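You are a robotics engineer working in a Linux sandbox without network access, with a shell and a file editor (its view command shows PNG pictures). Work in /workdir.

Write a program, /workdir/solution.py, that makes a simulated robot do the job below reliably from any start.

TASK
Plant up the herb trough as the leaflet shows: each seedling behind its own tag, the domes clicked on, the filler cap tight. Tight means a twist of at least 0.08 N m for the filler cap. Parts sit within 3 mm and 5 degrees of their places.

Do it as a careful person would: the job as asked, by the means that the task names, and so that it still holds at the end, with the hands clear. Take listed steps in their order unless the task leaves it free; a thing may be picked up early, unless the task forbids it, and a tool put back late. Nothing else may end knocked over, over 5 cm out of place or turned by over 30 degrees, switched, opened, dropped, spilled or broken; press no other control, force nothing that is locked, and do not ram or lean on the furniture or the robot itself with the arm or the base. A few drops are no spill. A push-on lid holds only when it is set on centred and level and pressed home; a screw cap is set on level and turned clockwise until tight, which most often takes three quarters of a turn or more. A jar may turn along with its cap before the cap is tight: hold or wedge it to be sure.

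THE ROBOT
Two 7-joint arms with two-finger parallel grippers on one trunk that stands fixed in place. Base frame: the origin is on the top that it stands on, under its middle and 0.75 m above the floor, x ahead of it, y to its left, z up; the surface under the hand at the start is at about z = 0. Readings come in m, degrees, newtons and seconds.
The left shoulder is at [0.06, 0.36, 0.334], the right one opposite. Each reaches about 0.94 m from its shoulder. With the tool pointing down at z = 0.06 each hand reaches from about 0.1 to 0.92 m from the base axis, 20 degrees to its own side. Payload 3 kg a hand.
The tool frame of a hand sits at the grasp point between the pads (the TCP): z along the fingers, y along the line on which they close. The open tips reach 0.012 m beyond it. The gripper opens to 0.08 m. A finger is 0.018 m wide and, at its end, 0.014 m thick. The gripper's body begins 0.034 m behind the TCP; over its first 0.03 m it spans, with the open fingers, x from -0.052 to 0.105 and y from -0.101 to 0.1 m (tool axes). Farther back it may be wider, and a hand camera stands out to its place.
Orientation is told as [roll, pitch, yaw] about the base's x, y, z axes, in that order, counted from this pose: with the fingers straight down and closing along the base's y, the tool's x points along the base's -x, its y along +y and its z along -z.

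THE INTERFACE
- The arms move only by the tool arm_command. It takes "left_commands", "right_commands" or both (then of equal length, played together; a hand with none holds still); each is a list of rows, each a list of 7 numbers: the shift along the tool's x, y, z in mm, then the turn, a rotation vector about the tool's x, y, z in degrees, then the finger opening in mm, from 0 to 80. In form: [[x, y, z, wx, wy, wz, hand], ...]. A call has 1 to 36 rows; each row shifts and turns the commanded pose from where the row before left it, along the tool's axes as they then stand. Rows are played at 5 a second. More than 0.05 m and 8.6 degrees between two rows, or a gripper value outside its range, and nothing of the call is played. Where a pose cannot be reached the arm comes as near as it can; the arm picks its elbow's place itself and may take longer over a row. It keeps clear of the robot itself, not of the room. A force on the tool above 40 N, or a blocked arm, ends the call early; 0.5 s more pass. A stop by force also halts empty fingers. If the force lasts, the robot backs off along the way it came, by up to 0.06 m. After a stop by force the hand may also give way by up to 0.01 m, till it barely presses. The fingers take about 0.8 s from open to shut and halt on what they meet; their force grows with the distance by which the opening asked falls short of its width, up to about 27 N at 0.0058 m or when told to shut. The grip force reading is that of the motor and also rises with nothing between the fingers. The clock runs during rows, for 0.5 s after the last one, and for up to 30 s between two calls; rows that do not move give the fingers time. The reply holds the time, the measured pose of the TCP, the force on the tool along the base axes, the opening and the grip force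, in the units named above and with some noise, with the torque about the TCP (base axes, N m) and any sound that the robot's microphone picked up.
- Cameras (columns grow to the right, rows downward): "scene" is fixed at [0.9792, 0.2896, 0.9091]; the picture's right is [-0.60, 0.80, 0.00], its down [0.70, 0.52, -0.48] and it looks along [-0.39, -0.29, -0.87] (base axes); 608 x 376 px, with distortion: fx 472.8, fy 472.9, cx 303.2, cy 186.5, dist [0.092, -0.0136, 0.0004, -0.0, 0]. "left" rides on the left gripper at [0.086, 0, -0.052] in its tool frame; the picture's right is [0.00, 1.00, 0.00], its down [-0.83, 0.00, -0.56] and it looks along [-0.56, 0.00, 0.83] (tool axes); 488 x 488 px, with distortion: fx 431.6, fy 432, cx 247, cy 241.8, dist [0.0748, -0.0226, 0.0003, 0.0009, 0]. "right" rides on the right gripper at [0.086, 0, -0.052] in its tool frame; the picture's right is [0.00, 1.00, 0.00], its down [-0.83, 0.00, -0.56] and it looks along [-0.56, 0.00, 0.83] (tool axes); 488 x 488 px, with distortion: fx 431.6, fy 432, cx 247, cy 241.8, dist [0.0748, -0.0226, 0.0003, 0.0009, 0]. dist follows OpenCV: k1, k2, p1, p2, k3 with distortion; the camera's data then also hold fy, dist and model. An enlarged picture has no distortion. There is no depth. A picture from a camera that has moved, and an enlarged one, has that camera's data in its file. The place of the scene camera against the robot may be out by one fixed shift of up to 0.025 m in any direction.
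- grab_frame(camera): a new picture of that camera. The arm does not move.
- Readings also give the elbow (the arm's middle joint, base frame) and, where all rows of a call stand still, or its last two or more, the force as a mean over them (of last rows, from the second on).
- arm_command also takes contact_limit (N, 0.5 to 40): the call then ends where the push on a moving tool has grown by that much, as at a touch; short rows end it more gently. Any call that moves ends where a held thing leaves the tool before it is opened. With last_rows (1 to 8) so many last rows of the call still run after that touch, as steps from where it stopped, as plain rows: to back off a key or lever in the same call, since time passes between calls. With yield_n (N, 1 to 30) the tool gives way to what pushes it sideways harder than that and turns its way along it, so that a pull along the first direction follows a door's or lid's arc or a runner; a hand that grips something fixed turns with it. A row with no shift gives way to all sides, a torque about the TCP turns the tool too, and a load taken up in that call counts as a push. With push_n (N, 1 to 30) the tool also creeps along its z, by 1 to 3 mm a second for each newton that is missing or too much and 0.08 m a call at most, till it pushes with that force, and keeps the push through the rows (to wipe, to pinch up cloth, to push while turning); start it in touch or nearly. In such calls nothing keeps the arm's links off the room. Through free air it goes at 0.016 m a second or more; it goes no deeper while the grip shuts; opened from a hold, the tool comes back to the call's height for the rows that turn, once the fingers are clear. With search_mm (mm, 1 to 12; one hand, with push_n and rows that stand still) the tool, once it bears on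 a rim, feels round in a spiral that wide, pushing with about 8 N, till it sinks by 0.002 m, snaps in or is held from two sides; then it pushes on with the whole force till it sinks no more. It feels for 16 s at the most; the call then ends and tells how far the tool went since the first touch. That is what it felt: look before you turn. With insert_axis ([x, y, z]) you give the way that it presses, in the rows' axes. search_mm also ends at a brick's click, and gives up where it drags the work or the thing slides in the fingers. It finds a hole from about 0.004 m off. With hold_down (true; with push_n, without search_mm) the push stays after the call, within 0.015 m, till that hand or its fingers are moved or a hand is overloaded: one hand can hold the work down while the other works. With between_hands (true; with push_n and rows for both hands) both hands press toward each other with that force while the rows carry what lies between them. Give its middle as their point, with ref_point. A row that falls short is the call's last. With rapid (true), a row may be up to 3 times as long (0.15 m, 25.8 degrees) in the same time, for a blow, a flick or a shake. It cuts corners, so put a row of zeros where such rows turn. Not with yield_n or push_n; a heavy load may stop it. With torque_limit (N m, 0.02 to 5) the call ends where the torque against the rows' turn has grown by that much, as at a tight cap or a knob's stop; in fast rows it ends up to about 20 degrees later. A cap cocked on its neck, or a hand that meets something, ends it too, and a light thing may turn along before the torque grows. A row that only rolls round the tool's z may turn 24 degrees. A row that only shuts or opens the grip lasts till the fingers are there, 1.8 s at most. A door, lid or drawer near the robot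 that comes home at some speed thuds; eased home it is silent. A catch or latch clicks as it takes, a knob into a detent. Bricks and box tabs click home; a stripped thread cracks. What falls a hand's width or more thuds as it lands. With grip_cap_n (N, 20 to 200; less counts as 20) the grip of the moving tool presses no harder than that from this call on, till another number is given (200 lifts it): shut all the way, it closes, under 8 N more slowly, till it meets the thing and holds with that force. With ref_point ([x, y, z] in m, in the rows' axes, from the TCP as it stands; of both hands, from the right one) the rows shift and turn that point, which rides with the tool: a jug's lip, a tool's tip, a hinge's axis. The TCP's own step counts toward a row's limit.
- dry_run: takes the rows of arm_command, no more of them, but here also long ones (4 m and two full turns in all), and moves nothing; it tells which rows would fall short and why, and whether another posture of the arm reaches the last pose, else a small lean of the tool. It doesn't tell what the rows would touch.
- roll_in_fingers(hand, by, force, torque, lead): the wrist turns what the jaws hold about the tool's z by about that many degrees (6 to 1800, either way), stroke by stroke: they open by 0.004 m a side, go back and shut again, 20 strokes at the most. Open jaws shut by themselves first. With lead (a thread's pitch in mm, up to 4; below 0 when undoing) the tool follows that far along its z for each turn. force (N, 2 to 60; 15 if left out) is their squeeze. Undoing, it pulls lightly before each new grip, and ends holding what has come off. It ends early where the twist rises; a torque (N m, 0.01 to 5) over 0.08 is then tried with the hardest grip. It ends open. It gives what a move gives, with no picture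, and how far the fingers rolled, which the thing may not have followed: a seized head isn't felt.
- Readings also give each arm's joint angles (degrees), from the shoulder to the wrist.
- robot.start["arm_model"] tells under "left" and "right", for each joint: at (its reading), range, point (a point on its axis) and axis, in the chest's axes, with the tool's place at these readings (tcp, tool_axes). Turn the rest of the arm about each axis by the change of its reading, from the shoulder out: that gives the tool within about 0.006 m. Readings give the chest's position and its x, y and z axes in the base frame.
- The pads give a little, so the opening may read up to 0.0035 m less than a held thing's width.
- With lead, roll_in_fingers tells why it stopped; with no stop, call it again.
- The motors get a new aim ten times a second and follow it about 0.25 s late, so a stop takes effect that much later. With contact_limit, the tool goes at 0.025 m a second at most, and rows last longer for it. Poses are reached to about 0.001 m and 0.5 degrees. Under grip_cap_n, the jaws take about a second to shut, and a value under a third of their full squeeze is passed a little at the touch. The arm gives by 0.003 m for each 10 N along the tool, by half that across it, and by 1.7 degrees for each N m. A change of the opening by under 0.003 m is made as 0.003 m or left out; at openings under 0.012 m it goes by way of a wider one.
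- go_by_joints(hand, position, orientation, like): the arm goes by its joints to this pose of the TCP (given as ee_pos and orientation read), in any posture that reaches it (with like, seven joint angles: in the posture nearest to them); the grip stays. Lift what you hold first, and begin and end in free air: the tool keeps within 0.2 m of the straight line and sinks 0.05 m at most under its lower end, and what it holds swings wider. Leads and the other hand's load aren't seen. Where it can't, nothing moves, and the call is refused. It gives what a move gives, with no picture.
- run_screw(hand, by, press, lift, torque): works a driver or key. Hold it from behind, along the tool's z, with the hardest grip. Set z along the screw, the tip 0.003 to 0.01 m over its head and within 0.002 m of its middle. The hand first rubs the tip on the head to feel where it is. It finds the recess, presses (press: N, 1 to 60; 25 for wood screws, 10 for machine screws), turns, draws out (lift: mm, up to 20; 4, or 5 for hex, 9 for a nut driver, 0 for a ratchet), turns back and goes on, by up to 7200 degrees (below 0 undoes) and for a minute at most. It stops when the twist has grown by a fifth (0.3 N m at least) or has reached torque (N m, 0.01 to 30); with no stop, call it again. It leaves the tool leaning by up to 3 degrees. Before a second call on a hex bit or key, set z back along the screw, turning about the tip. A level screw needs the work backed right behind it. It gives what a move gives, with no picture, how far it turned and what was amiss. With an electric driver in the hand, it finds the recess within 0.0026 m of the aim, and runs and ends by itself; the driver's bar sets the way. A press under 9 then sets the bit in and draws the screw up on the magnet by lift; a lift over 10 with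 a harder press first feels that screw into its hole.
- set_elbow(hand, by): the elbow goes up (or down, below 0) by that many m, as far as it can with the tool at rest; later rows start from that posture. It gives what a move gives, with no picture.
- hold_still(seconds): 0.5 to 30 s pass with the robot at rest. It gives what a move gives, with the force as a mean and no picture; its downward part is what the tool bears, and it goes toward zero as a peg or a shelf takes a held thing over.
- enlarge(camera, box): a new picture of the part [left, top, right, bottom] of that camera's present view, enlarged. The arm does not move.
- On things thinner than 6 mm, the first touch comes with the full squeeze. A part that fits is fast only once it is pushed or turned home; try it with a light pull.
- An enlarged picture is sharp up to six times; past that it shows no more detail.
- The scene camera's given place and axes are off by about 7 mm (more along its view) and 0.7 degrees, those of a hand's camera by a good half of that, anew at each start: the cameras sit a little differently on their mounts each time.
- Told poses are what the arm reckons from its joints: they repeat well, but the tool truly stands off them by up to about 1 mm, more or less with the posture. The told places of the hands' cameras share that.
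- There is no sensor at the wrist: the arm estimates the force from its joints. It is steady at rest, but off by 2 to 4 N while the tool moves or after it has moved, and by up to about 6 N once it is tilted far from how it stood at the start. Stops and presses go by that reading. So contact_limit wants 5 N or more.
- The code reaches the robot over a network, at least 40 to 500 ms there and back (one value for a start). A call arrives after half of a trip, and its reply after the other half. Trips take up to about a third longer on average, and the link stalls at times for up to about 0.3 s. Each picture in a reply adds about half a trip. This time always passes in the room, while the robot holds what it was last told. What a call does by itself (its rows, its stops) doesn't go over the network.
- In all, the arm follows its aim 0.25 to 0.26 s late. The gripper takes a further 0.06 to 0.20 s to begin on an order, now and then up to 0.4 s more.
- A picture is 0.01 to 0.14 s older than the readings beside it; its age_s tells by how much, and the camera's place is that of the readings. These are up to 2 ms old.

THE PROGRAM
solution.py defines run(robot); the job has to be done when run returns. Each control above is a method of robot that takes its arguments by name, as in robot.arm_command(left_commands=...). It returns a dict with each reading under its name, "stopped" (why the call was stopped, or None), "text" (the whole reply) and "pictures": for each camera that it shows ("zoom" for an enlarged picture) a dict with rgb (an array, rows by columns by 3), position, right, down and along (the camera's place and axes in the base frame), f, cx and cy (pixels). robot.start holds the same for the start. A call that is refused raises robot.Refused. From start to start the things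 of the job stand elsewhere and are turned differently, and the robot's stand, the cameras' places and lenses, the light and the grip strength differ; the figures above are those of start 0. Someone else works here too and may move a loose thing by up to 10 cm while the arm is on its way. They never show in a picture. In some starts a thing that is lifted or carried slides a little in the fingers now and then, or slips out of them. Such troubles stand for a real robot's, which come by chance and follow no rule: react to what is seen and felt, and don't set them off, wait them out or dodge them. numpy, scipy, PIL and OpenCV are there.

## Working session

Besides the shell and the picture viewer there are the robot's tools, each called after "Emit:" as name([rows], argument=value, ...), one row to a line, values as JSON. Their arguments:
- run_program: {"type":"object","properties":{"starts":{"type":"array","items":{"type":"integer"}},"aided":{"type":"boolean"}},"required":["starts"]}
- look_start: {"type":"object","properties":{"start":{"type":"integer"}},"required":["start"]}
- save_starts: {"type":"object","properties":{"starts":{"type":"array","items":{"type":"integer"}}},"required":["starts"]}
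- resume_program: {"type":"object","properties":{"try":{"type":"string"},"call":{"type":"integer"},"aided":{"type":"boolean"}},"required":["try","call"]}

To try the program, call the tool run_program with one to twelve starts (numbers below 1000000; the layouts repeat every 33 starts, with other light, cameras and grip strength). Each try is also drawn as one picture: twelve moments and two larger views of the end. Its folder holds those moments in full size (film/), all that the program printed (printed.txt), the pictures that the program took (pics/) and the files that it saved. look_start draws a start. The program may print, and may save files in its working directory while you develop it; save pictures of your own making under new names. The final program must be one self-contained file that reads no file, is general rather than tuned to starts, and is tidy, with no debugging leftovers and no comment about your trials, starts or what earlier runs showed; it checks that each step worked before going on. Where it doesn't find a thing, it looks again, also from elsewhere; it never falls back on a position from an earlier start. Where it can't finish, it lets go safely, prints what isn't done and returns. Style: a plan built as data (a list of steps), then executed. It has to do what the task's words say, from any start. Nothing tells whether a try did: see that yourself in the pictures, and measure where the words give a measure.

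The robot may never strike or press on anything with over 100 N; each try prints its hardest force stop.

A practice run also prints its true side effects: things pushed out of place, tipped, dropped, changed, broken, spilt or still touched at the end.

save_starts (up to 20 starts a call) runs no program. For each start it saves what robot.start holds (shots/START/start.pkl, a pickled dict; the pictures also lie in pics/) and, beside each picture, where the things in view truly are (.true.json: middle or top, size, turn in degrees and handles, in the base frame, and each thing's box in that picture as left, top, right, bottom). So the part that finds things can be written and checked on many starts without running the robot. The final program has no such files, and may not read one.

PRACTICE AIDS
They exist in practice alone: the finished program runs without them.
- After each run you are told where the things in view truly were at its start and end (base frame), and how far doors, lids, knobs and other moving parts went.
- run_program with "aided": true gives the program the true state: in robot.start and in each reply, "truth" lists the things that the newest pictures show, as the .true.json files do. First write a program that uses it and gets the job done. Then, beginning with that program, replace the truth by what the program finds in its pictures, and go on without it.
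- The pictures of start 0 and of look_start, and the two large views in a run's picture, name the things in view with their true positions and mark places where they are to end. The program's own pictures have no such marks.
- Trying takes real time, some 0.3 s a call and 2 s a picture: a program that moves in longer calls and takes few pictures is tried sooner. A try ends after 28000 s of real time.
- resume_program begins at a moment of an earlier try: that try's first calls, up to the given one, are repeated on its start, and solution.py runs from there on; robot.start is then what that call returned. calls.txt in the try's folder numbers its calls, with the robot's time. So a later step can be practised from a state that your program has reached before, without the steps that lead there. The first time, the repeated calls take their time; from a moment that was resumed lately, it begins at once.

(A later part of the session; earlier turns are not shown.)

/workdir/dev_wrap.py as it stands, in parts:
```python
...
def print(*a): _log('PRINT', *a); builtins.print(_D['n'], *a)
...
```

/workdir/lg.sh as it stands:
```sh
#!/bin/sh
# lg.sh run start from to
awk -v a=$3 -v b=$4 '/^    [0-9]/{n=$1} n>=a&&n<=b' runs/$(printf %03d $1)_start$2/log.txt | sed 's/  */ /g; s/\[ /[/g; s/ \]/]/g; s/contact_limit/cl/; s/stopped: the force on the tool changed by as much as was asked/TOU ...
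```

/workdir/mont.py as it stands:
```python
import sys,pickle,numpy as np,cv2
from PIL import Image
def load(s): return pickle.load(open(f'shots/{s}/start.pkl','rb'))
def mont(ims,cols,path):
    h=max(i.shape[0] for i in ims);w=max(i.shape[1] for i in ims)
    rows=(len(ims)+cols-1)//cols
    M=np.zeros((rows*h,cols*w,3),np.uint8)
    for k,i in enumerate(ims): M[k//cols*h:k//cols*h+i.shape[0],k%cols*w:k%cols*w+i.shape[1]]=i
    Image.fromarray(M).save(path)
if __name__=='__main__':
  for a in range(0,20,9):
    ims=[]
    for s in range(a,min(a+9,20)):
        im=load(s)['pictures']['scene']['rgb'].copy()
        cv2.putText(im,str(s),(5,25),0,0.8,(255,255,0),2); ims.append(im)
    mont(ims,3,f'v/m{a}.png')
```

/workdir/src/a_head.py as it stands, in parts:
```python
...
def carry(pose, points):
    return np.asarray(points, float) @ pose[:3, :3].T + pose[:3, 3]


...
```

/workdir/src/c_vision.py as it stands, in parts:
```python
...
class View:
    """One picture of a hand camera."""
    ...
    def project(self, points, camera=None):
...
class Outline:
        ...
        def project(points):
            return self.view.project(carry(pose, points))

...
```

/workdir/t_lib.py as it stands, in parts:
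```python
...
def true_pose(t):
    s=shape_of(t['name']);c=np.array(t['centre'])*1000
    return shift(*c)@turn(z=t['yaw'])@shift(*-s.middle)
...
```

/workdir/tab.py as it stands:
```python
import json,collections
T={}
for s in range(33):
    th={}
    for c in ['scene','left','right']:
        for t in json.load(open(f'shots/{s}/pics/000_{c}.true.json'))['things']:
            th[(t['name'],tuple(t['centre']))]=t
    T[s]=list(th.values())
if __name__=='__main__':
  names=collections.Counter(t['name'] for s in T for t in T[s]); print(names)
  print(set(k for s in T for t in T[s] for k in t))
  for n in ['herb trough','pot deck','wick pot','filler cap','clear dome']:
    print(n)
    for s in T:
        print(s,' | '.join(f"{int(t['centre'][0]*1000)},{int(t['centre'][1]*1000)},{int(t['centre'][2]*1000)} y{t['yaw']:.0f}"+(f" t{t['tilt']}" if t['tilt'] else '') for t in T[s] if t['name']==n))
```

```bash
cd /workdir && cat -n src/e_job.py | sed -n 330,700p; cat build.sh res.sh l2.sh; cat src/z_dev.py 2>/dev/null; ls src
```

```text
   330	        arm.play(arm.route([shift(z=GIVE * max(arm.force[2], 0.0)) @ arm.pose], 2.0))
   331	        if not snapped:
   332	            raise Stuck("the dome did not snap on")
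   333	
   334	    def screw_on(self, arm, goal, hold):
   335	        """Sets the cap on the neck and turns it until the twist shows that it is tight."""
   336	        arm.lower(shift(z=3) @ goal, 0.8, 6)
   337	        self.expect_at(arm, goal, 7.5)
   338	        arm.read(self.robot.roll_in_fingers(hand=arm.side, by=900, torque=0.14, lead=3))
   339	        arm.opening = arm.width
   340	        if "torque asked" not in arm.stopped:
   341	            raise Trouble("the cap did not come tight")
   342	
   343	    @staticmethod
   344	    def expect_at(arm, goal, within):
   345	        if arm.pose[2, 3] - goal[2, 3] > within:
   346	            raise Stuck(f"the {arm.load.kind.name} did not go down into its seat")
   347	
   348	    def sits(self, view, thing, step):
   349	        """Whether the picture shows the part in its seat."""
   350	        scene = self.scene
   351	        if thing is scene.deck:
   352	            sighting = fit_afresh(view, DECK, self.seat(step), leeway(4, 2), (), reach=8)
   353	        else:
   354	            self.sight_deck(view)
   355	            sighting = fit(view, thing.shape, self.seat(step), leeway((1, 1, 0.5), 1.5),
   356	                           scene.known(thing, scene.trough))
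   357	        level = at_height(upright(sighting.pose), self.seat(step)[2, 3])
   358	        raised = abs(carry(sighting.pose - level, thing.shape.corners)[:, 2]).max()
   359	        if sighting.score < 0.45 or raised > 2.8 or paint_share(sighting, thing.kind) < 0.1:
   360	            return False
   361	        thing.pose, thing.state = level, "seated"
   362	        return True
   363	
   364	    def check_seated(self, arm, thing, step):
   365	        if not (self.sits(arm.look(), thing, step)
   366	                or self.sits(self.view_from_above(arm, thing.pose[:3, 3], 300), thing, step)):
   367	            raise Trouble(f"the {thing.kind.name} does not sit in its place")
   368	
   369	    def fit_part(self, step, shunned):
   370	        """One attempt at a step."""
   371	        scene, hold = self.scene, step.hold
   372	        self.survey([scene.trough, scene.deck])
   373	        spare = [thing for thing in scene.things
   374	                 if thing.kind.name == step.part and thing.state == "loose"]
   375	        thing = min(spare, key=lambda thing: 999 if thing.pose is None else
   376	                    500 * (tilt_of(thing.pose) > 45) + apart(thing.pose, scene.trough.pose) / 2)
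   377	        if thing is not scene.deck and thing.pose is not None:
   378	            self.get_ready(self.nearest_arm(thing.pose))
   379	        self.locate(thing)
   380	        if tilt_of(thing.pose) > 45:
   381	            self.stand_up(thing, hold, shunned)
   382	            self.locate(thing)
   383	        if thing is scene.deck:
   384	            self.get_ready(self.nearest_arm(thing.pose))
   385	            self.measure_trough(self.nearest_arm(thing.pose))
   386	        arm, grasp, target = self.choose(thing, hold, [self.seat(step)], hold.leans, shunned)
   387	        spin = yaw_of(inv(self.seat(step)) @ target)
   388	        self.get_ready(arm)
   389	        shunned.append(thing.pose @ inv(grasp))
   390	        self.pick(arm, thing, hold, grasp)
   391	        shunned.pop()
   392	        for tries_left in (2, 1, 0):
   393	            try:
   394	                self.set_in(arm, step, spin)
   395	                break
   396	            except Stuck as trouble:
   397	                print(f"{step.part}: {trouble}")
   398	                if not tries_left:
   399	                    raise
   400	                arm.move(shift(z=step.hold.depth + 10) @ arm.pose)
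   401	        self.let_go(arm, hold.openings[2], 130 if thing is scene.deck else 60)
   402	        self.check_seated(arm, thing, step)
   403	
   404	    def measure_trough(self, arm):
   405	        """Measures the trough's place closely; its emblem side faces away from the robot."""
   406	        trough = self.scene.trough
   407	        sighting = self.scene.follow(self.view_from_above(arm, trough.pose[:3, 3], 380), trough)
   408	        if sighting.score < 0.6:
   409	            self.locate(trough)
   410	            raise Trouble("the trough is not where it was")
   411	        trough.pose = shift(*sighting.pose[:2, 3]) @ turn(z=yaw_of(sighting.pose) % 180)
   412	
   413	    def recover(self, step):
   414	        """After trouble: puts back what is held, and gets the hands up and clear."""
   415	        for arm in self.arms.values():
   416	            with suppress(Trouble, self.robot.Refused):
   417	                if arm.pose[2, 3] < 200:
   418	                    arm.move(shift(z=50) @ arm.pose)
   419	                if arm.load:
   420	                    self.sight_load(arm, arm.look())
   421	                    self.set_down(arm, arm.origin, step.hold)
   422	            with suppress(Trouble, self.robot.Refused):
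   423	                if arm.load:
   424	                    self.let_go(arm, step.hold.openings[0])
   425	
   426	    def carry_out(self, step):
   427	        shunned = []
   428	        for _ in range(ATTEMPTS):
   429	            try:
   430	                self.fit_part(step, shunned)
   431	                return True
   432	            except (Trouble, self.robot.Refused) as trouble:
   433	                print(f"{step.part}: {trouble}")
   434	                self.recover(step)
   435	        return False
   436	
   437	    def withdraw(self):
   438	        self.call_on(None)
   439	
   440	
   441	GIVE = 0.35  # mm that the arm gives for each newton along the tool
   442	
   443	
   444	def settled(pose, last, hold):
   445	    """A measured pose, without the slight tilt and the spin that a round thing can't show."""
   446	    if not hold.spins:
   447	        pose = pose @ turn(z=yaw_of(inv(pose) @ last))
   448	    return upright(pose) if tilt_of(pose) < 3 and hold is not FIN else pose
   449	
   450	
   451	# ---------------------------------------------------------------- the plan
   452	
   453	FIN = Hold((15, HOLE_Y, 2), (30, 0, 24), 4.7, 6, 0.8, spins=(90, -90))
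   454	KNURL = Hold((0, 0, 4.5), (44, 0, 46), 28.6, 9.2, 0.8)
   455	COLLAR = Hold((0, 0, 44), (66, 0, 56), 47.8, 38.5, 1.5, leans=(0, -15, 15, -30, 30, -45, 45))
   456	PLUG = Hold((0, 0, 28.5), (50, 29.5, 41), 30, 26.5, 1.2)
   457	PLATE = Hold((0, 0, 24), (20, 0, 12), 2.4, 17, 0.7, spins=(0, 180))
   458	KNOB = Hold((0, 0, 71.5), (34, 0, 30), 12.8, 52, 0.9)
   459	
   460	PLAN = [
   461	    Step("deck", (0, 0, 60), FIN, Job.rest_in),
   462	    Step("filler cap", (NECK_X, HOLE_Y, 1), KNURL, Job.screw_on),
   463	    *(Step("pot", (x, HOLE_Y, -38.5), COLLAR, Job.rest_in) for x in HOLES.values()),
   464	    *(Step(f"{herb} seedling", (x, HOLE_Y, -12), PLUG, Job.plant) for herb, x in HOLES.items()),
   465	    *(Step(f"{herb} tag", (x, SOCKET_Y, -9), PLATE, Job.push_in) for herb, x in HOLES.items()),
   466	    *(Step("dome", (x, HOLE_Y, 4), KNOB, Job.click_on) for x in HOLES.values()),
   467	]
   468	
   469	
   470	def run(robot):
   471	    job = Job(robot)
   472	    job.survey(job.scene.things)
   473	    left_over = list(itertools.dropwhile(job.carry_out, PLAN))
   474	    job.withdraw()
   475	    print("Not done: " + ", ".join(step.part for step in left_over) if left_over else "All done.")
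#!/bin/sh
# ./build.sh [dev]
cd /workdir
cat src/a_head.py src/b_shapes.py src/c_vision.py src/d_arm.py src/e_job.py > solution.py
[ "$1" = dev ] && cat dev_wrap.py $2 >> solution.py
python -m py_compile solution.py && wc -l solution.py
#!/bin/sh
# res.sh run start step [stop] [extra.py]: dev build that resumes at that step
cd /workdir; d=$(ls -d runs/$(printf %03d $1)_start$2)
./build.sh dev $5
python - <<PY
import base64
b=open('$d/state$3.pkl','rb').read()
open('solution.py','a').write(f"import base64\n_D['blob']=base64.b64decode({base64.b64encode(b)!r})\n_D['stop']=${4:-99}\n")
PY
echo $d; grep "^STEP $3 " $d/log.txt
#!/bin/sh
./lg.sh $1 $2 $3 $4 400 | awk '!/^ fit/||!s[$2$3]++' | grep -v "^>\|dry\|held" | sed 's/stopped in row \([0-9]*\) ([a-z]* hand): the force on the tool changed by as much as was asked/TOUCH\1/; s/; the commanded pose is now the measured one//; s/ g[0-9.]* / /' | cut -c1-${5:-150}
a_head.py
b_shapes.py
c_vision.py
d_arm.py
e_job.py
```

```bash
cd /workdir; cat dev_wrap.py; cat lg.sh ed.py mv.py
```

```text
# ---- development wrapper
import pickle, time, traceback, builtins
np.set_printoptions(precision=1, suppress=True, linewidth=200)
_f = open('log.txt', 'w'); _D = dict(n=0, quiet=0, truth={}, t0=time.time(), t=0); _P = open('log.pkl', 'wb')
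def _log(*a): _f.write(' '.join(map(str, a)) + '\n'); _f.flush()
def print(*a): _log('PRINT', *a); builtins.print(_D['n'], *a)
def _ps(p): return f'{p[:3,3]} y{yaw_of(p):.1f} l{lean_and_yaw(p)[0][:2]}'
class _Robot:
    def __init__(s, r): s.r = r; s.start = r.start; s.Refused = r.Refused
    def __getattr__(s, name):
        def call(**k):
            _D['n'] += 1
            try: r = getattr(s.r, name)(**k)
            except Exception as e: _log('   ', _D['n'], name, 'REFUSED', e); raise
            side = k.get('hand') or k.get('camera') or ('left' if 'left_commands' in k else 'right')
            if name == 'dry_run': _log('   ', _D['n'], 'dry', r['text']); return r
            _D['t'] = r.get('time', _D['t'])
            if r.get('pictures'): _D['truth'] = r.get('truth') or []; _D['pic'] = _D['n']
            if name == 'arm_command' or name not in ('grab_frame', 'enlarge'):
                ex = [l for l in r['text'].split('\n') if not l.startswith(('left_', 'right_', 'time', 'chest')) and l.strip() and 'truth' not in l and 'joints allow' not in l]
                _log('   ', _D['n'], name[:4], side[0], len(k.get(side + '_commands', '')), {a: b for a, b in k.items() if 'commands' not in a} or '', np.array(r[side + '_ee_pos']) * 1000, np.array(r[side + '_orientation']), 'F', np.array(r[side + '_contact_force']), 'w%.1f g%.1f' % (r[side + '_grip_width'] * 1000, r[side + '_grip_force']), ' | '.join(ex)[:300])
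            return r
        return call
_look = Arm.look
def _look2(arm, *a, **k):
    v = _look(arm, *a, **k); v.n = _D['n']
    pic = dict(v.picture); pic['rgb'] = cv2.imencode('.png', pic['rgb'])[1]
    pickle.dump(dict(what='pic', n=v.n, side=arm.side, pic=pic, pose=arm.pose, width=arm.width, trim=arm.trim, truth=_D['truth'], things=[(t.kind.name, _sn(t.shape), t.pose, t.state) for t in _D['job'].scene.things]), _P); _P.flush()
    if arm.load: _log('  held', v.n, _tr(arm.load.shape, arm.load.pose))
    return v
Arm.look = _look2
def _sn(shape):
    for k in KINDS.values():
        if shape is k.shape: return k.name
        if shape is k.standing: return k.name + '+'
    return 'rack' if shape is RACK else 'pinched' if shape is PINCHED else '?'
def _tr(shape, pose):
    if shape is PINCHED: shape = SEEDLING
    word = _sn(shape).strip('+').split()[-1].replace('pot', 'wick')
    c = carry(pose, KINDS[_sn(shape).strip('+')].shape.middle) if _sn(shape) not in ('?', 'rack') else pose[:3, 3]
    q = [t for t in _D['truth'] if word in t['name'] and 'leaflet' not in t['name']]
    if not q: return ''
    t = min(q, key=lambda t: norm(c - np.array(t['centre']) * 1000))
    return f"ERR {c - np.array(t['centre']) * 1000} ty{t['yaw']:.0f} tt{t['tilt']}"
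_fit = fit
def fit(view, shape, guess, prior, others=(), reach=0.0):
    s = _fit(view, shape, guess, prior, others, reach)
    if not _D['quiet']:
        _log('  fit', getattr(view, 'n', 0), _sn(shape), '%.2f %.2f n%d' % (s.score, s.outline.seen, len(s.outline.points)), _ps(s.pose), 'd', (s.pose - guess)[:3, 3], _tr(shape, s.pose))
        pickle.dump(dict(what='fit', n=getattr(view, 'n', 0), shape=_sn(shape), guess=guess, prior=prior, reach=reach, others=[(_sn(o.shape), o.pose) for o in others], pose=s.pose, score=s.score, ctx=_D.get('ctx')), _P)
    return s
def _wrap(cls, name, quiet=False, after=None):
    f = getattr(cls, name)
    def g(self, *a, **k):
        _log('>', name, *[x.part + str(x.seat) if isinstance(x, Step) else x.kind.name if isinstance(x, Thing) else x.side for x in a if isinstance(x, (Step, Thing, Arm))], 't%.0f r%.0f' % (_D['t'], time.time() - _D['t0']))
        _D['quiet'] += quiet; old = _D.get('ctx'); _D['ctx'] = name
        try: r = f(self, *a, **k)
        finally: _D['quiet'] -= quiet; _D['ctx'] = old
        if after: after(self, r)
        return r
    setattr(cls, name, g)
def _scene(sc, r):
    last = _D.setdefault('last', {})
    for t in sc.things:
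        o = last.get(t)
        if (o is None) != (t.pose is None) or (o is not None and t.state == 'loose' and norm(o - t.pose) > 12): _log('  scene', t.kind.name, None if t.pose is None else _ps(t.pose))
        last[t] = t.pose
    if sc.missing(): _log('  missing', [t.kind.name for t in sc.missing()])
_wrap(Scene, 'take_in', True, _scene)
_wrap(Job, 'calibrate', after=lambda j, r: _log('  trims', [None if a.trim is None else (a.trim[:3, 3], turn_of(a.trim).round(2).tolist()) for a in j.arms.values()]))
for _n in ('fit_part', 'choose', 'pick', 'stand_up', 'set_in', 'check_seated', 'recover', 'sight_load', 'inspect', 'put_down'):
    if hasattr(Job, _n): _wrap(Job, _n)
_init = Job.__init__
def _init2(self, r): _D['job'] = self; _init(self, r)
Job.__init__ = _init2
_play = Arm.play
def _play2(arm, poses, **k):
    _play(arm, poses, **k)
    if 0: _log('  off', (arm.pose - poses[-1])[:3, 3], turn_of(arm.pose @ inv(poses[-1])))
Arm.play = _play2
import io
def _statics():
    d = {'k' + n: k for n, k in KINDS.items()}
    d.update({'s' + n: k.shape for n, k in KINDS.items()}); d.update({'t' + n: k.standing for n, k in KINDS.items() if k.standing}); d['rack'] = RACK
    return d
class _Pk(pickle.Pickler):
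    def persistent_id(s, o):
        if isinstance(o, (Kind, Shape)): return next(n for n, v in _statics().items() if v is o)
class _Up(pickle.Unpickler):
    def persistent_load(s, n): return _statics()[n]
_carry_out = Job.carry_out
def _carry2(job, step):
    i = [k for k, s in enumerate(PLAN) if s is step][0]
    st = dict(job.robot.start); st['pictures'] = {k: {a: b for a, b in p.items() if a != 'rgb'} for k, p in st['pictures'].items()}
    with open(f'state{i}.pkl', 'wb') as f:
        _Pk(f).dump(dict(i=i, n=_D['n'], start=st, things=[vars(t) for t in job.scene.things], scene={k: v for k, v in vars(job.scene).items() if k not in ('things', 'trough', 'deck', 'leaflet')}, arms={s: {k: v for k, v in vars(a).items() if k != 'robot'} for s, a in job.arms.items()}))
    _log('STEP', i, step.part, 'call', _D['n'], 't%.0f r%.0f' % (_D['t'], time.time() - _D['t0']))
    if i > _D.get('stop', 99): raise SystemError('dev stop')
    return _carry_out(job, step)
Job.carry_out = _carry2
_run = run
def _resume(robot, blob):
    s = _Up(io.BytesIO(blob)).load(); robot.start = s['start']; _D['n'] = s['n']
    job = Job(robot)
    while len(job.scene.things) < len(s['things']): job.scene.things.append(Thing(None, None))
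    for t, v in zip(job.scene.things, s['things']): vars(t).update(v)
    vars(job.scene).update(s['scene'])
    for k, v in s['arms'].items(): vars(job.arms[k]).update(v)
    if 'hook' in _D: return _D['hook'](job)
    print([st.part for st in itertools.dropwhile(job.carry_out, PLAN[s['i']:])]); job.withdraw()
def run(robot):
    try: _resume(_Robot(robot), _D['blob']) if 'blob' in _D else _run(_Robot(robot))
    except Exception: _log(traceback.format_exc()); builtins.print(traceback.format_exc()[-400:])
#!/bin/sh
# lg.sh run start from to
awk -v a=$3 -v b=$4 '/^    [0-9]/{n=$1} n>=a&&n<=b' runs/$(printf %03d $1)_start$2/log.txt | sed 's/  */ /g; s/\[ /[/g; s/ \]/]/g; s/contact_limit/cl/; s/stopped: the force on the tool changed by as much as was asked/TOUCH/; s/arm_ //' | cut -c1-${5:-190}
A,B,C,D,E=('/workdir/src/'+n for n in ('a_head.py','b_shapes.py','c_vision.py','d_arm.py','e_job.py'))
def sub(path, old, new, count=1):
    s=open(path).read()
    assert old in s, (path, old[:60])
    open(path,'w').write(s.replace(old,new,count))
def cut(path, a, b, new):
    s=open(path).read(); i=s.index(a); j=s.index(b,i) if b else len(s)
    open(path,'w').write(s[:i]+new+s[j:])
"""mv.py run start:a-b start:n,n ..."""
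from t_lib import *
import sys,os
ims=[];k=float(os.environ.get('K',.75))
for a in sys.argv[2:]:
    s,ns=a.split(':');pics,fits=R(sys.argv[1],s)
    ns=[n for part in ns.split(',') for n in pics if int(part.split('-')[0])<=n<=int(part.split('-')[-1])]
    for n in ns:
        im=cv2.resize(V(pics[n]).picture['rgb'],None,fx=k,fy=k,interpolation=cv2.INTER_AREA);best={}
        for f in fits:
            if f['n']==n and f['score']>=best.get(f['shape'],f)['score']: best[f['shape']]=f
        for f in best.values(): draw(im,refit(pics,f),k)
        cv2.putText(im,f"{s}/{n} "+' '.join(f"{a[-4:]}{f['score']:.2f}" for a,f in best.items()),(3,14),0,.5,(255,255,0),1);ims.append(im)
mont(ims,min(len(ims),int(1960/488/k)),'v/a.png')
```

```bash
cd /workdir && cat t_lib.py; ls; ls runs | tail -30; ls runs/022_start2; ls shots | head -50
```

```text
import pickle,time,types
exec(''.join(open('src/'+f).read() for f in ('a_head.py','b_shapes.py','c_vision.py')))
from mont import mont
np.set_printoptions(precision=2,suppress=True,linewidth=170)
def L(s,r='011'): return pickle.load(open(f'runs/{r}_start{s}/log.pkl','rb'))
SS=(0,2,5,9,13,21,22,28)
def fingers(pose,width,m):
    out=[]
    for s in(-1,1):
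        y=width/2
        pts=np.vstack([box((-9-m,9+m),(y-m,y+14+m),(12+m,)),box((-12-m,12+m),(y-m,y+25+m),(-22,-34))])*(1,s,1)
        out.append(Solid(carry(pose,pts)))
    return out
def view_of(e,trim=None): return View(e['pic'],np.eye(4) if trim is None else trim,fingers(e['pose'],e['width'],8 if trim is None else 1.5))
def shape_of(n):
    if 'leaflet' in n: return None
    for k,s in (('trough',TROUGH),('deck',DECK),('cap',CAP),('wick',POT),('seedling',SEEDLING),('dome',DOME)):
        if k in n: return s
    if 'tag' in n: return KINDS[n].standing
def true_pose(t):
    s=shape_of(t['name']);c=np.array(t['centre'])*1000
    return shift(*c)@turn(z=t['yaw'])@shift(*-s.middle)
def draw(im,sg,k=1):
    o=sg.outline
    if not len(o.points): return
    uv=o.view.project(carry(sg.pose,o.points));ok=(abs(o.misses(sg.pose))<.4+.7/o.scale)&(o.contrast>.2)
    for a,g in zip(uv,ok): cv2.circle(im,tuple(int(round(((x+.5)*k-.5)*8)) for x in a),7,(0,255,0) if g else (255,0,0),-1,cv2.LINE_AA,3)
import json
from mont import load
def start_entries(s):
    st=load(s);out=[]
    for side in('left','right'):
        r,p,y=st[side+'_orientation'];pose=shift(*(1000*np.array(st[side+'_ee_pos'])))@turn(z=y)@turn(y=p)@turn(x=r)@DOWN
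        out.append(dict(tag='start',side=side,pic=st['pictures'][side],pose=pose,width=80,truth=json.load(open(f'shots/{s}/pics/000_{side}.true.json'))['things']))
    return out

def kind_of(n):
    if 'leaflet' in n: return 'leaflet'
    return {'herb trough':'trough','pot deck':'deck','wick pot':'pot','clear dome':'dome'}.get(n,n)
from tab import T
def crop(sg,r=None,k=320,label=''):
    v=sg.outline.view;c=carry(sg.pose,sg.shape.middle);u=v.project(c[None])[0];h=(r or sg.shape.radius*1.25)*v.scale(c);z=k/2/h
    M=np.array([[z,0,k/2-u[0]*z],[0,z,k/2-u[1]*z]])
    im=cv2.warpAffine(v.picture['rgb'],M,(k,k),flags=cv2.INTER_CUBIC);o=sg.outline
    if len(o.points):
        uv=v.project(carry(sg.pose,o.points));ok=(abs(o.misses(sg.pose))<.4+.7/o.scale+o.doubts)
        for a,g,c in zip(uv,ok,o.contrast): cv2.circle(im,tuple(int(round(x*8)) for x in M@np.r_[a,1]),8,((0,255,0) if c>.25 else (0,128,255)) if g and c>.1 else (255,0,0),-1,cv2.LINE_AA,3)
    cv2.putText(im,f'{label} {sg.score:.2f} {o.seen:.2f}',(3,14),0,.45,(255,255,0),1);return im
import glob
def R(run,s):
    f=open(glob.glob(f'runs/{int(run):03d}_start{s}/log.pkl')[0],'rb');pics={};fits=[]
    while True:
        try: e=pickle.load(f)
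        except Exception: break
        if e['what']=='pic': pics[e['n']]=e
        else: fits.append(e)
    return pics,fits
def SH(n): return PINCHED if n in('?','pinched') else RACK if n=='rack' else KINDS[n[:-1]].standing if n.endswith('+') else KINDS[n].shape
def V(e):
    p=dict(e['pic']);p['rgb']=cv2.imdecode(p['rgb'],1)
    return View(p,np.eye(4) if e['trim'] is None else e['trim'],fingers(e['pose'],e['width'],7 if e['trim'] is None else .7))
def OT(f): return [Thing(None,SH(n),p) for n,p in f['others']]
def refit(pics,f): return fit(V(pics[f['n']]),SH(f['shape']),f['guess'],f['prior'],OT(f),f['reach'])
def climb(mk,par,cases,steps=(.4,.2,.2,.1)):
    def val(p):
        sh=mk(**p);tot=0
        for v,g,pr,o in cases:
            s=fit(v,sh,g,pr,o);m=s.outline.misses(s.pose)
            tot+=np.mean(np.clip(s.outline.contrast/.3,0,1)*np.exp(-(m/(.3+s.outline.doubts/2))**2))
        return tot/len(cases)
    best=val(par);print(best)
    for st in steps:
        for k in par:
            for d in(st,-st):
                moved=False
                while True:
                    q={**par,k:round(par[k]+d,2)};b=val(q)
                    if b<=best+5e-4: break
                    par,best,moved=q,b,True
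                if moved: break
        print(round(best,3),par)
    return mk(**par)
exec(open('src/d_arm.py').read()+open('src/e_job.py').read())
def held_test(run,s,quiet=False):
    pics,fits=R(run,s);seen=set();out=[];arm=None
    for f in fits:
        if f['ctx']=='sight_load' and f['n'] not in seen:
            seen.add(f['n']);e=pics[f['n']];nm=[t for t in e['things'] if t[3]=='held'][0][0]
            if arm is None or arm.load.kind.name!=nm or f['n']-last>6: arm=types.SimpleNamespace(grasp=inv(e['pose'])@f['guess'],load=Thing(KINDS[nm],KINDS[nm].shape))
            arm.pose=e['pose'];arm.width=e['width'];last=f['n'];v=V(e)
            try: Job.sight_load(None,arm,v)
            except Trouble as t: out.append((f['n'],nm,None,0,None));continue
            c=carry(arm.load.pose,arm.load.shape.middle);q=[t for t in e['truth'] if kind_of(t['name'])==nm]
            err=min([c-np.array(t['centre'])*1000 for t in q],key=norm) if q else np.zeros(3)
            sg=fit(v,PINCHED if arm.load.shape is SEEDLING else arm.load.shape,arm.load.pose,leeway(.01,.01))
            out.append((f['n'],nm,err,sg.score,sg))
    return out
__pycache__
base0.py
build.sh
data
dev_collect.py
dev_wrap.py
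ed.py
l2.sh
lg.sh
m1.py
m2.py
m3.py
meas.py
ml.py
mont.py
mv.py
pics
pv.py
res.sh
runs
shots
show.py
solution.py
src
start0
t1.py
t10.py
t2.py
t3.py
t4.py
t5.py
t6.py
t7.py
t8.py
t9.py
t_lib.py
tab.py
tune.py
v
011_start0
011_start13
011_start2
011_start21
011_start22
011_start28
011_start5
011_start9
012_start3
013_start3
014_start3
015_start3
016_start3
016_start5
017_start3
018_start1
018_start3
018_start5
018_start6
019_start5
020_start5
021_start5
022_start0
022_start13
022_start2
022_start21
022_start22
022_start4
022_start8
022_start9
calls.txt
film
film.png
log.pkl
log.txt
pics
printed.txt
solution.py
state0.pkl
0
1
10
11
12
13
14
15
16
17
18
19
2
20
21
22
23
24
25
26
27
28
29
3
30
31
32
4
5
6
7
8
9
```

View /workdir/start0/pics/000_scene.png

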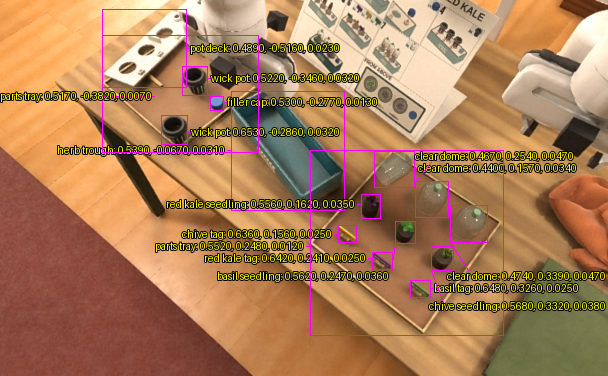

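```bash
cd /workdir && python - <<'E'
import json
d=json.load(open('shots/3/pics/000_scene.true.json'))
print(d.keys())
for t in d['things']: print({k:v for k,v in t.items()})
E
cat mont.py tab.py
```

```text
dict_keys(['time_s', 'things'])
{'name': 'herb trough', 'centre': [0.456, -0.047, 0.031], 'size': [0.276, 0.108, 0.062], 'yaw': 84.0, 'tilt': 0, 'foot_top_z': [0.0, 0.062], 'box': [280, 155, 351, 204]}
{'name': 'pot deck', 'centre': [0.484, -0.424, 0.025], 'size': [0.264, 0.096, 0.022], 'yaw': -177.0, 'tilt': 0, 'foot_top_z': [0.014, 0.036], 'box': [145, 139, 186, 228]}
{'name': 'wick pot', 'centre': [0.574, -0.235, 0.032], 'size': [0.057, 0.057, 0.053], 'yaw': 152.0, 'tilt': 0, 'foot_top_z': [0.005, 0.058], 'box': [217, 203, 237, 223]}
{'name': 'basil seedling', 'centre': [0.523, 0.258, 0.036], 'size': [0.033, 0.033, 0.062], 'yaw': 82.0, 'tilt': 0, 'foot_top_z': [0.005, 0.067], 'box': [400, 196, 415, 212]}
{'name': 'basil tag', 'centre': [0.615, 0.331, 0.025], 'size': [0.04, 0.003, 0.038], 'yaw': 82.0, 'tilt': 0, 'foot_top_z': [0.006, 0.044], 'box': [427, 235, 445, 240]}
{'name': 'wick pot', 'centre': [0.478, -0.318, 0.032], 'size': [0.057, 0.057, 0.053], 'yaw': 93.0, 'tilt': 0, 'foot_top_z': [0.005, 0.058], 'box': [191, 169, 212, 188]}
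{'name': 'chive seedling', 'centre': [0.536, 0.343, 0.038], 'size': [0.033, 0.033, 0.066], 'yaw': 82.0, 'tilt': 0, 'foot_top_z': [0.005, 0.071], 'box': [431, 203, 446, 218]}
{'name': 'chive tag', 'centre': [0.59, 0.163, 0.025], 'size': [0.04, 0.003, 0.038], 'yaw': 82.0, 'tilt': 0, 'foot_top_z': [0.006, 0.044], 'box': [366, 223, 381, 228]}
{'name': 'wick pot', 'centre': [0.384, -0.311, 0.032], 'size': [0.057, 0.057, 0.053], 'yaw': -94.0, 'tilt': 0, 'foot_top_z': [0.005, 0.058], 'box': [198, 137, 218, 158]}
{'name': 'red kale seedling', 'centre': [0.511, 0.174, 0.035], 'size': [0.033, 0.033, 0.06], 'yaw': 82.0, 'tilt': 0, 'foot_top_z': [0.005, 0.065], 'box': [371, 191, 384, 207]}
{'name': 'red kale tag', 'centre': [0.602, 0.247, 0.025], 'size': [0.04, 0.003, 0.038], 'yaw': 82.0, 'tilt': 0, 'foot_top_z': [0.006, 0.044], 'box': [397, 229, 413, 234]}
{'name': 'filler cap', 'centre': [0.459, -0.249, 0.013], 'size': [0.03, 0.03, 0.016], 'yaw': 128.0, 'tilt': 0, 'foot_top_z': [0.005, 0.021], 'box': [223, 172, 233, 182]}
{'name': 'clear dome', 'centre': [0.417, 0.188, 0.047], 'size': [0.058, 0.058, 0.083], 'yaw': 82.0, 'tilt': 0, 'foot_top_z': [0.005, 0.088], 'box': [371, 155, 393, 179]}
{'name': 'clear dome', 'centre': [0.429, 0.272, 0.047], 'size': [0.058, 0.058, 0.083], 'yaw': 82.0, 'tilt': 0, 'foot_top_z': [0.005, 0.088], 'box': [400, 160, 424, 185]}
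{'name': 'clear dome', 'centre': [0.442, 0.356, 0.047], 'size': [0.058, 0.058, 0.083], 'yaw': 82.0, 'tilt': 0, 'foot_top_z': [0.005, 0.088], 'box': [430, 166, 455, 191]}
{'name': 'parts tray', 'centre': [0.513, 0.26, 0.012], 'size': [0.27, 0.29, 0.024], 'yaw': 82.0, 'tilt': 0, 'foot_top_z': [0.0, 0.024], 'box': [351, 148, 461, 263]}
import sys,pickle,numpy as np,cv2
from PIL import Image
def load(s): return pickle.load(open(f'shots/{s}/start.pkl','rb'))
def mont(ims,cols,path):
    h=max(i.shape[0] for i in ims);w=max(i.shape[1] for i in ims)
    rows=(len(ims)+cols-1)//cols
    M=np.zeros((rows*h,cols*w,3),np.uint8)
    for k,i in enumerate(ims): M[k//cols*h:k//cols*h+i.shape[0],k%cols*w:k%cols*w+i.shape[1]]=i
    Image.fromarray(M).save(path)
if __name__=='__main__':
  for a in range(0,20,9):
    ims=[]
    for s in range(a,min(a+9,20)):
        im=load(s)['pictures']['scene']['rgb'].copy()
        cv2.putText(im,str(s),(5,25),0,0.8,(255,255,0),2); ims.append(im)
    mont(ims,3,f'v/m{a}.png')
import json,collections
T={}
for s in range(33):
    th={}
    for c in ['scene','left','right']:
        for t in json.load(open(f'shots/{s}/pics/000_{c}.true.json'))['things']:
            th[(t['name'],tuple(t['centre']))]=t
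    T[s]=list(th.values())
if __name__=='__main__':
  names=collections.Counter(t['name'] for s in T for t in T[s]); print(names)
  print(set(k for s in T for t in T[s] for k in t))
  for n in ['herb trough','pot deck','wick pot','filler cap','clear dome']:
    print(n)
    for s in T:
        print(s,' | '.join(f"{int(t['centre'][0]*1000)},{int(t['centre'][1]*1000)},{int(t['centre'][2]*1000)} y{t['yaw']:.0f}"+(f" t{t['tilt']}" if t['tilt'] else '') for t in T[s] if t['name']==n))
```

```bash
cd /workdir && cat > t11.py <<'E'
from t_lib import *
ims=[]
for s in range(33):
    st=load(s);p=st['pictures']['scene'];v=View(p,np.eye(4),[])
    tr=[t for t in T[s] if t['name']=='herb trough'][0];P=true_pose(tr)
    pts=carry(P,[[-230,215,265],[230,215,265],[230,120,0],[-230,120,0]])
    uv=v.project(pts);c=uv.mean(0);h=max(np.ptp(uv[:,0]),np.ptp(uv[:,1])*1.3)*.6
    z=160/h;M=np.array([[z,0,160-c[0]*z],[0,z,120-c[1]*z]])
    im=cv2.warpAffine(p['rgb'],M,(320,240),flags=cv2.INTER_CUBIC);cv2.putText(im,str(s),(3,18),0,.6,(255,255,0),2);ims.append(im)
mont(ims,6,'v/a.png')
E
python t11.py
```

```text
(no output)
```

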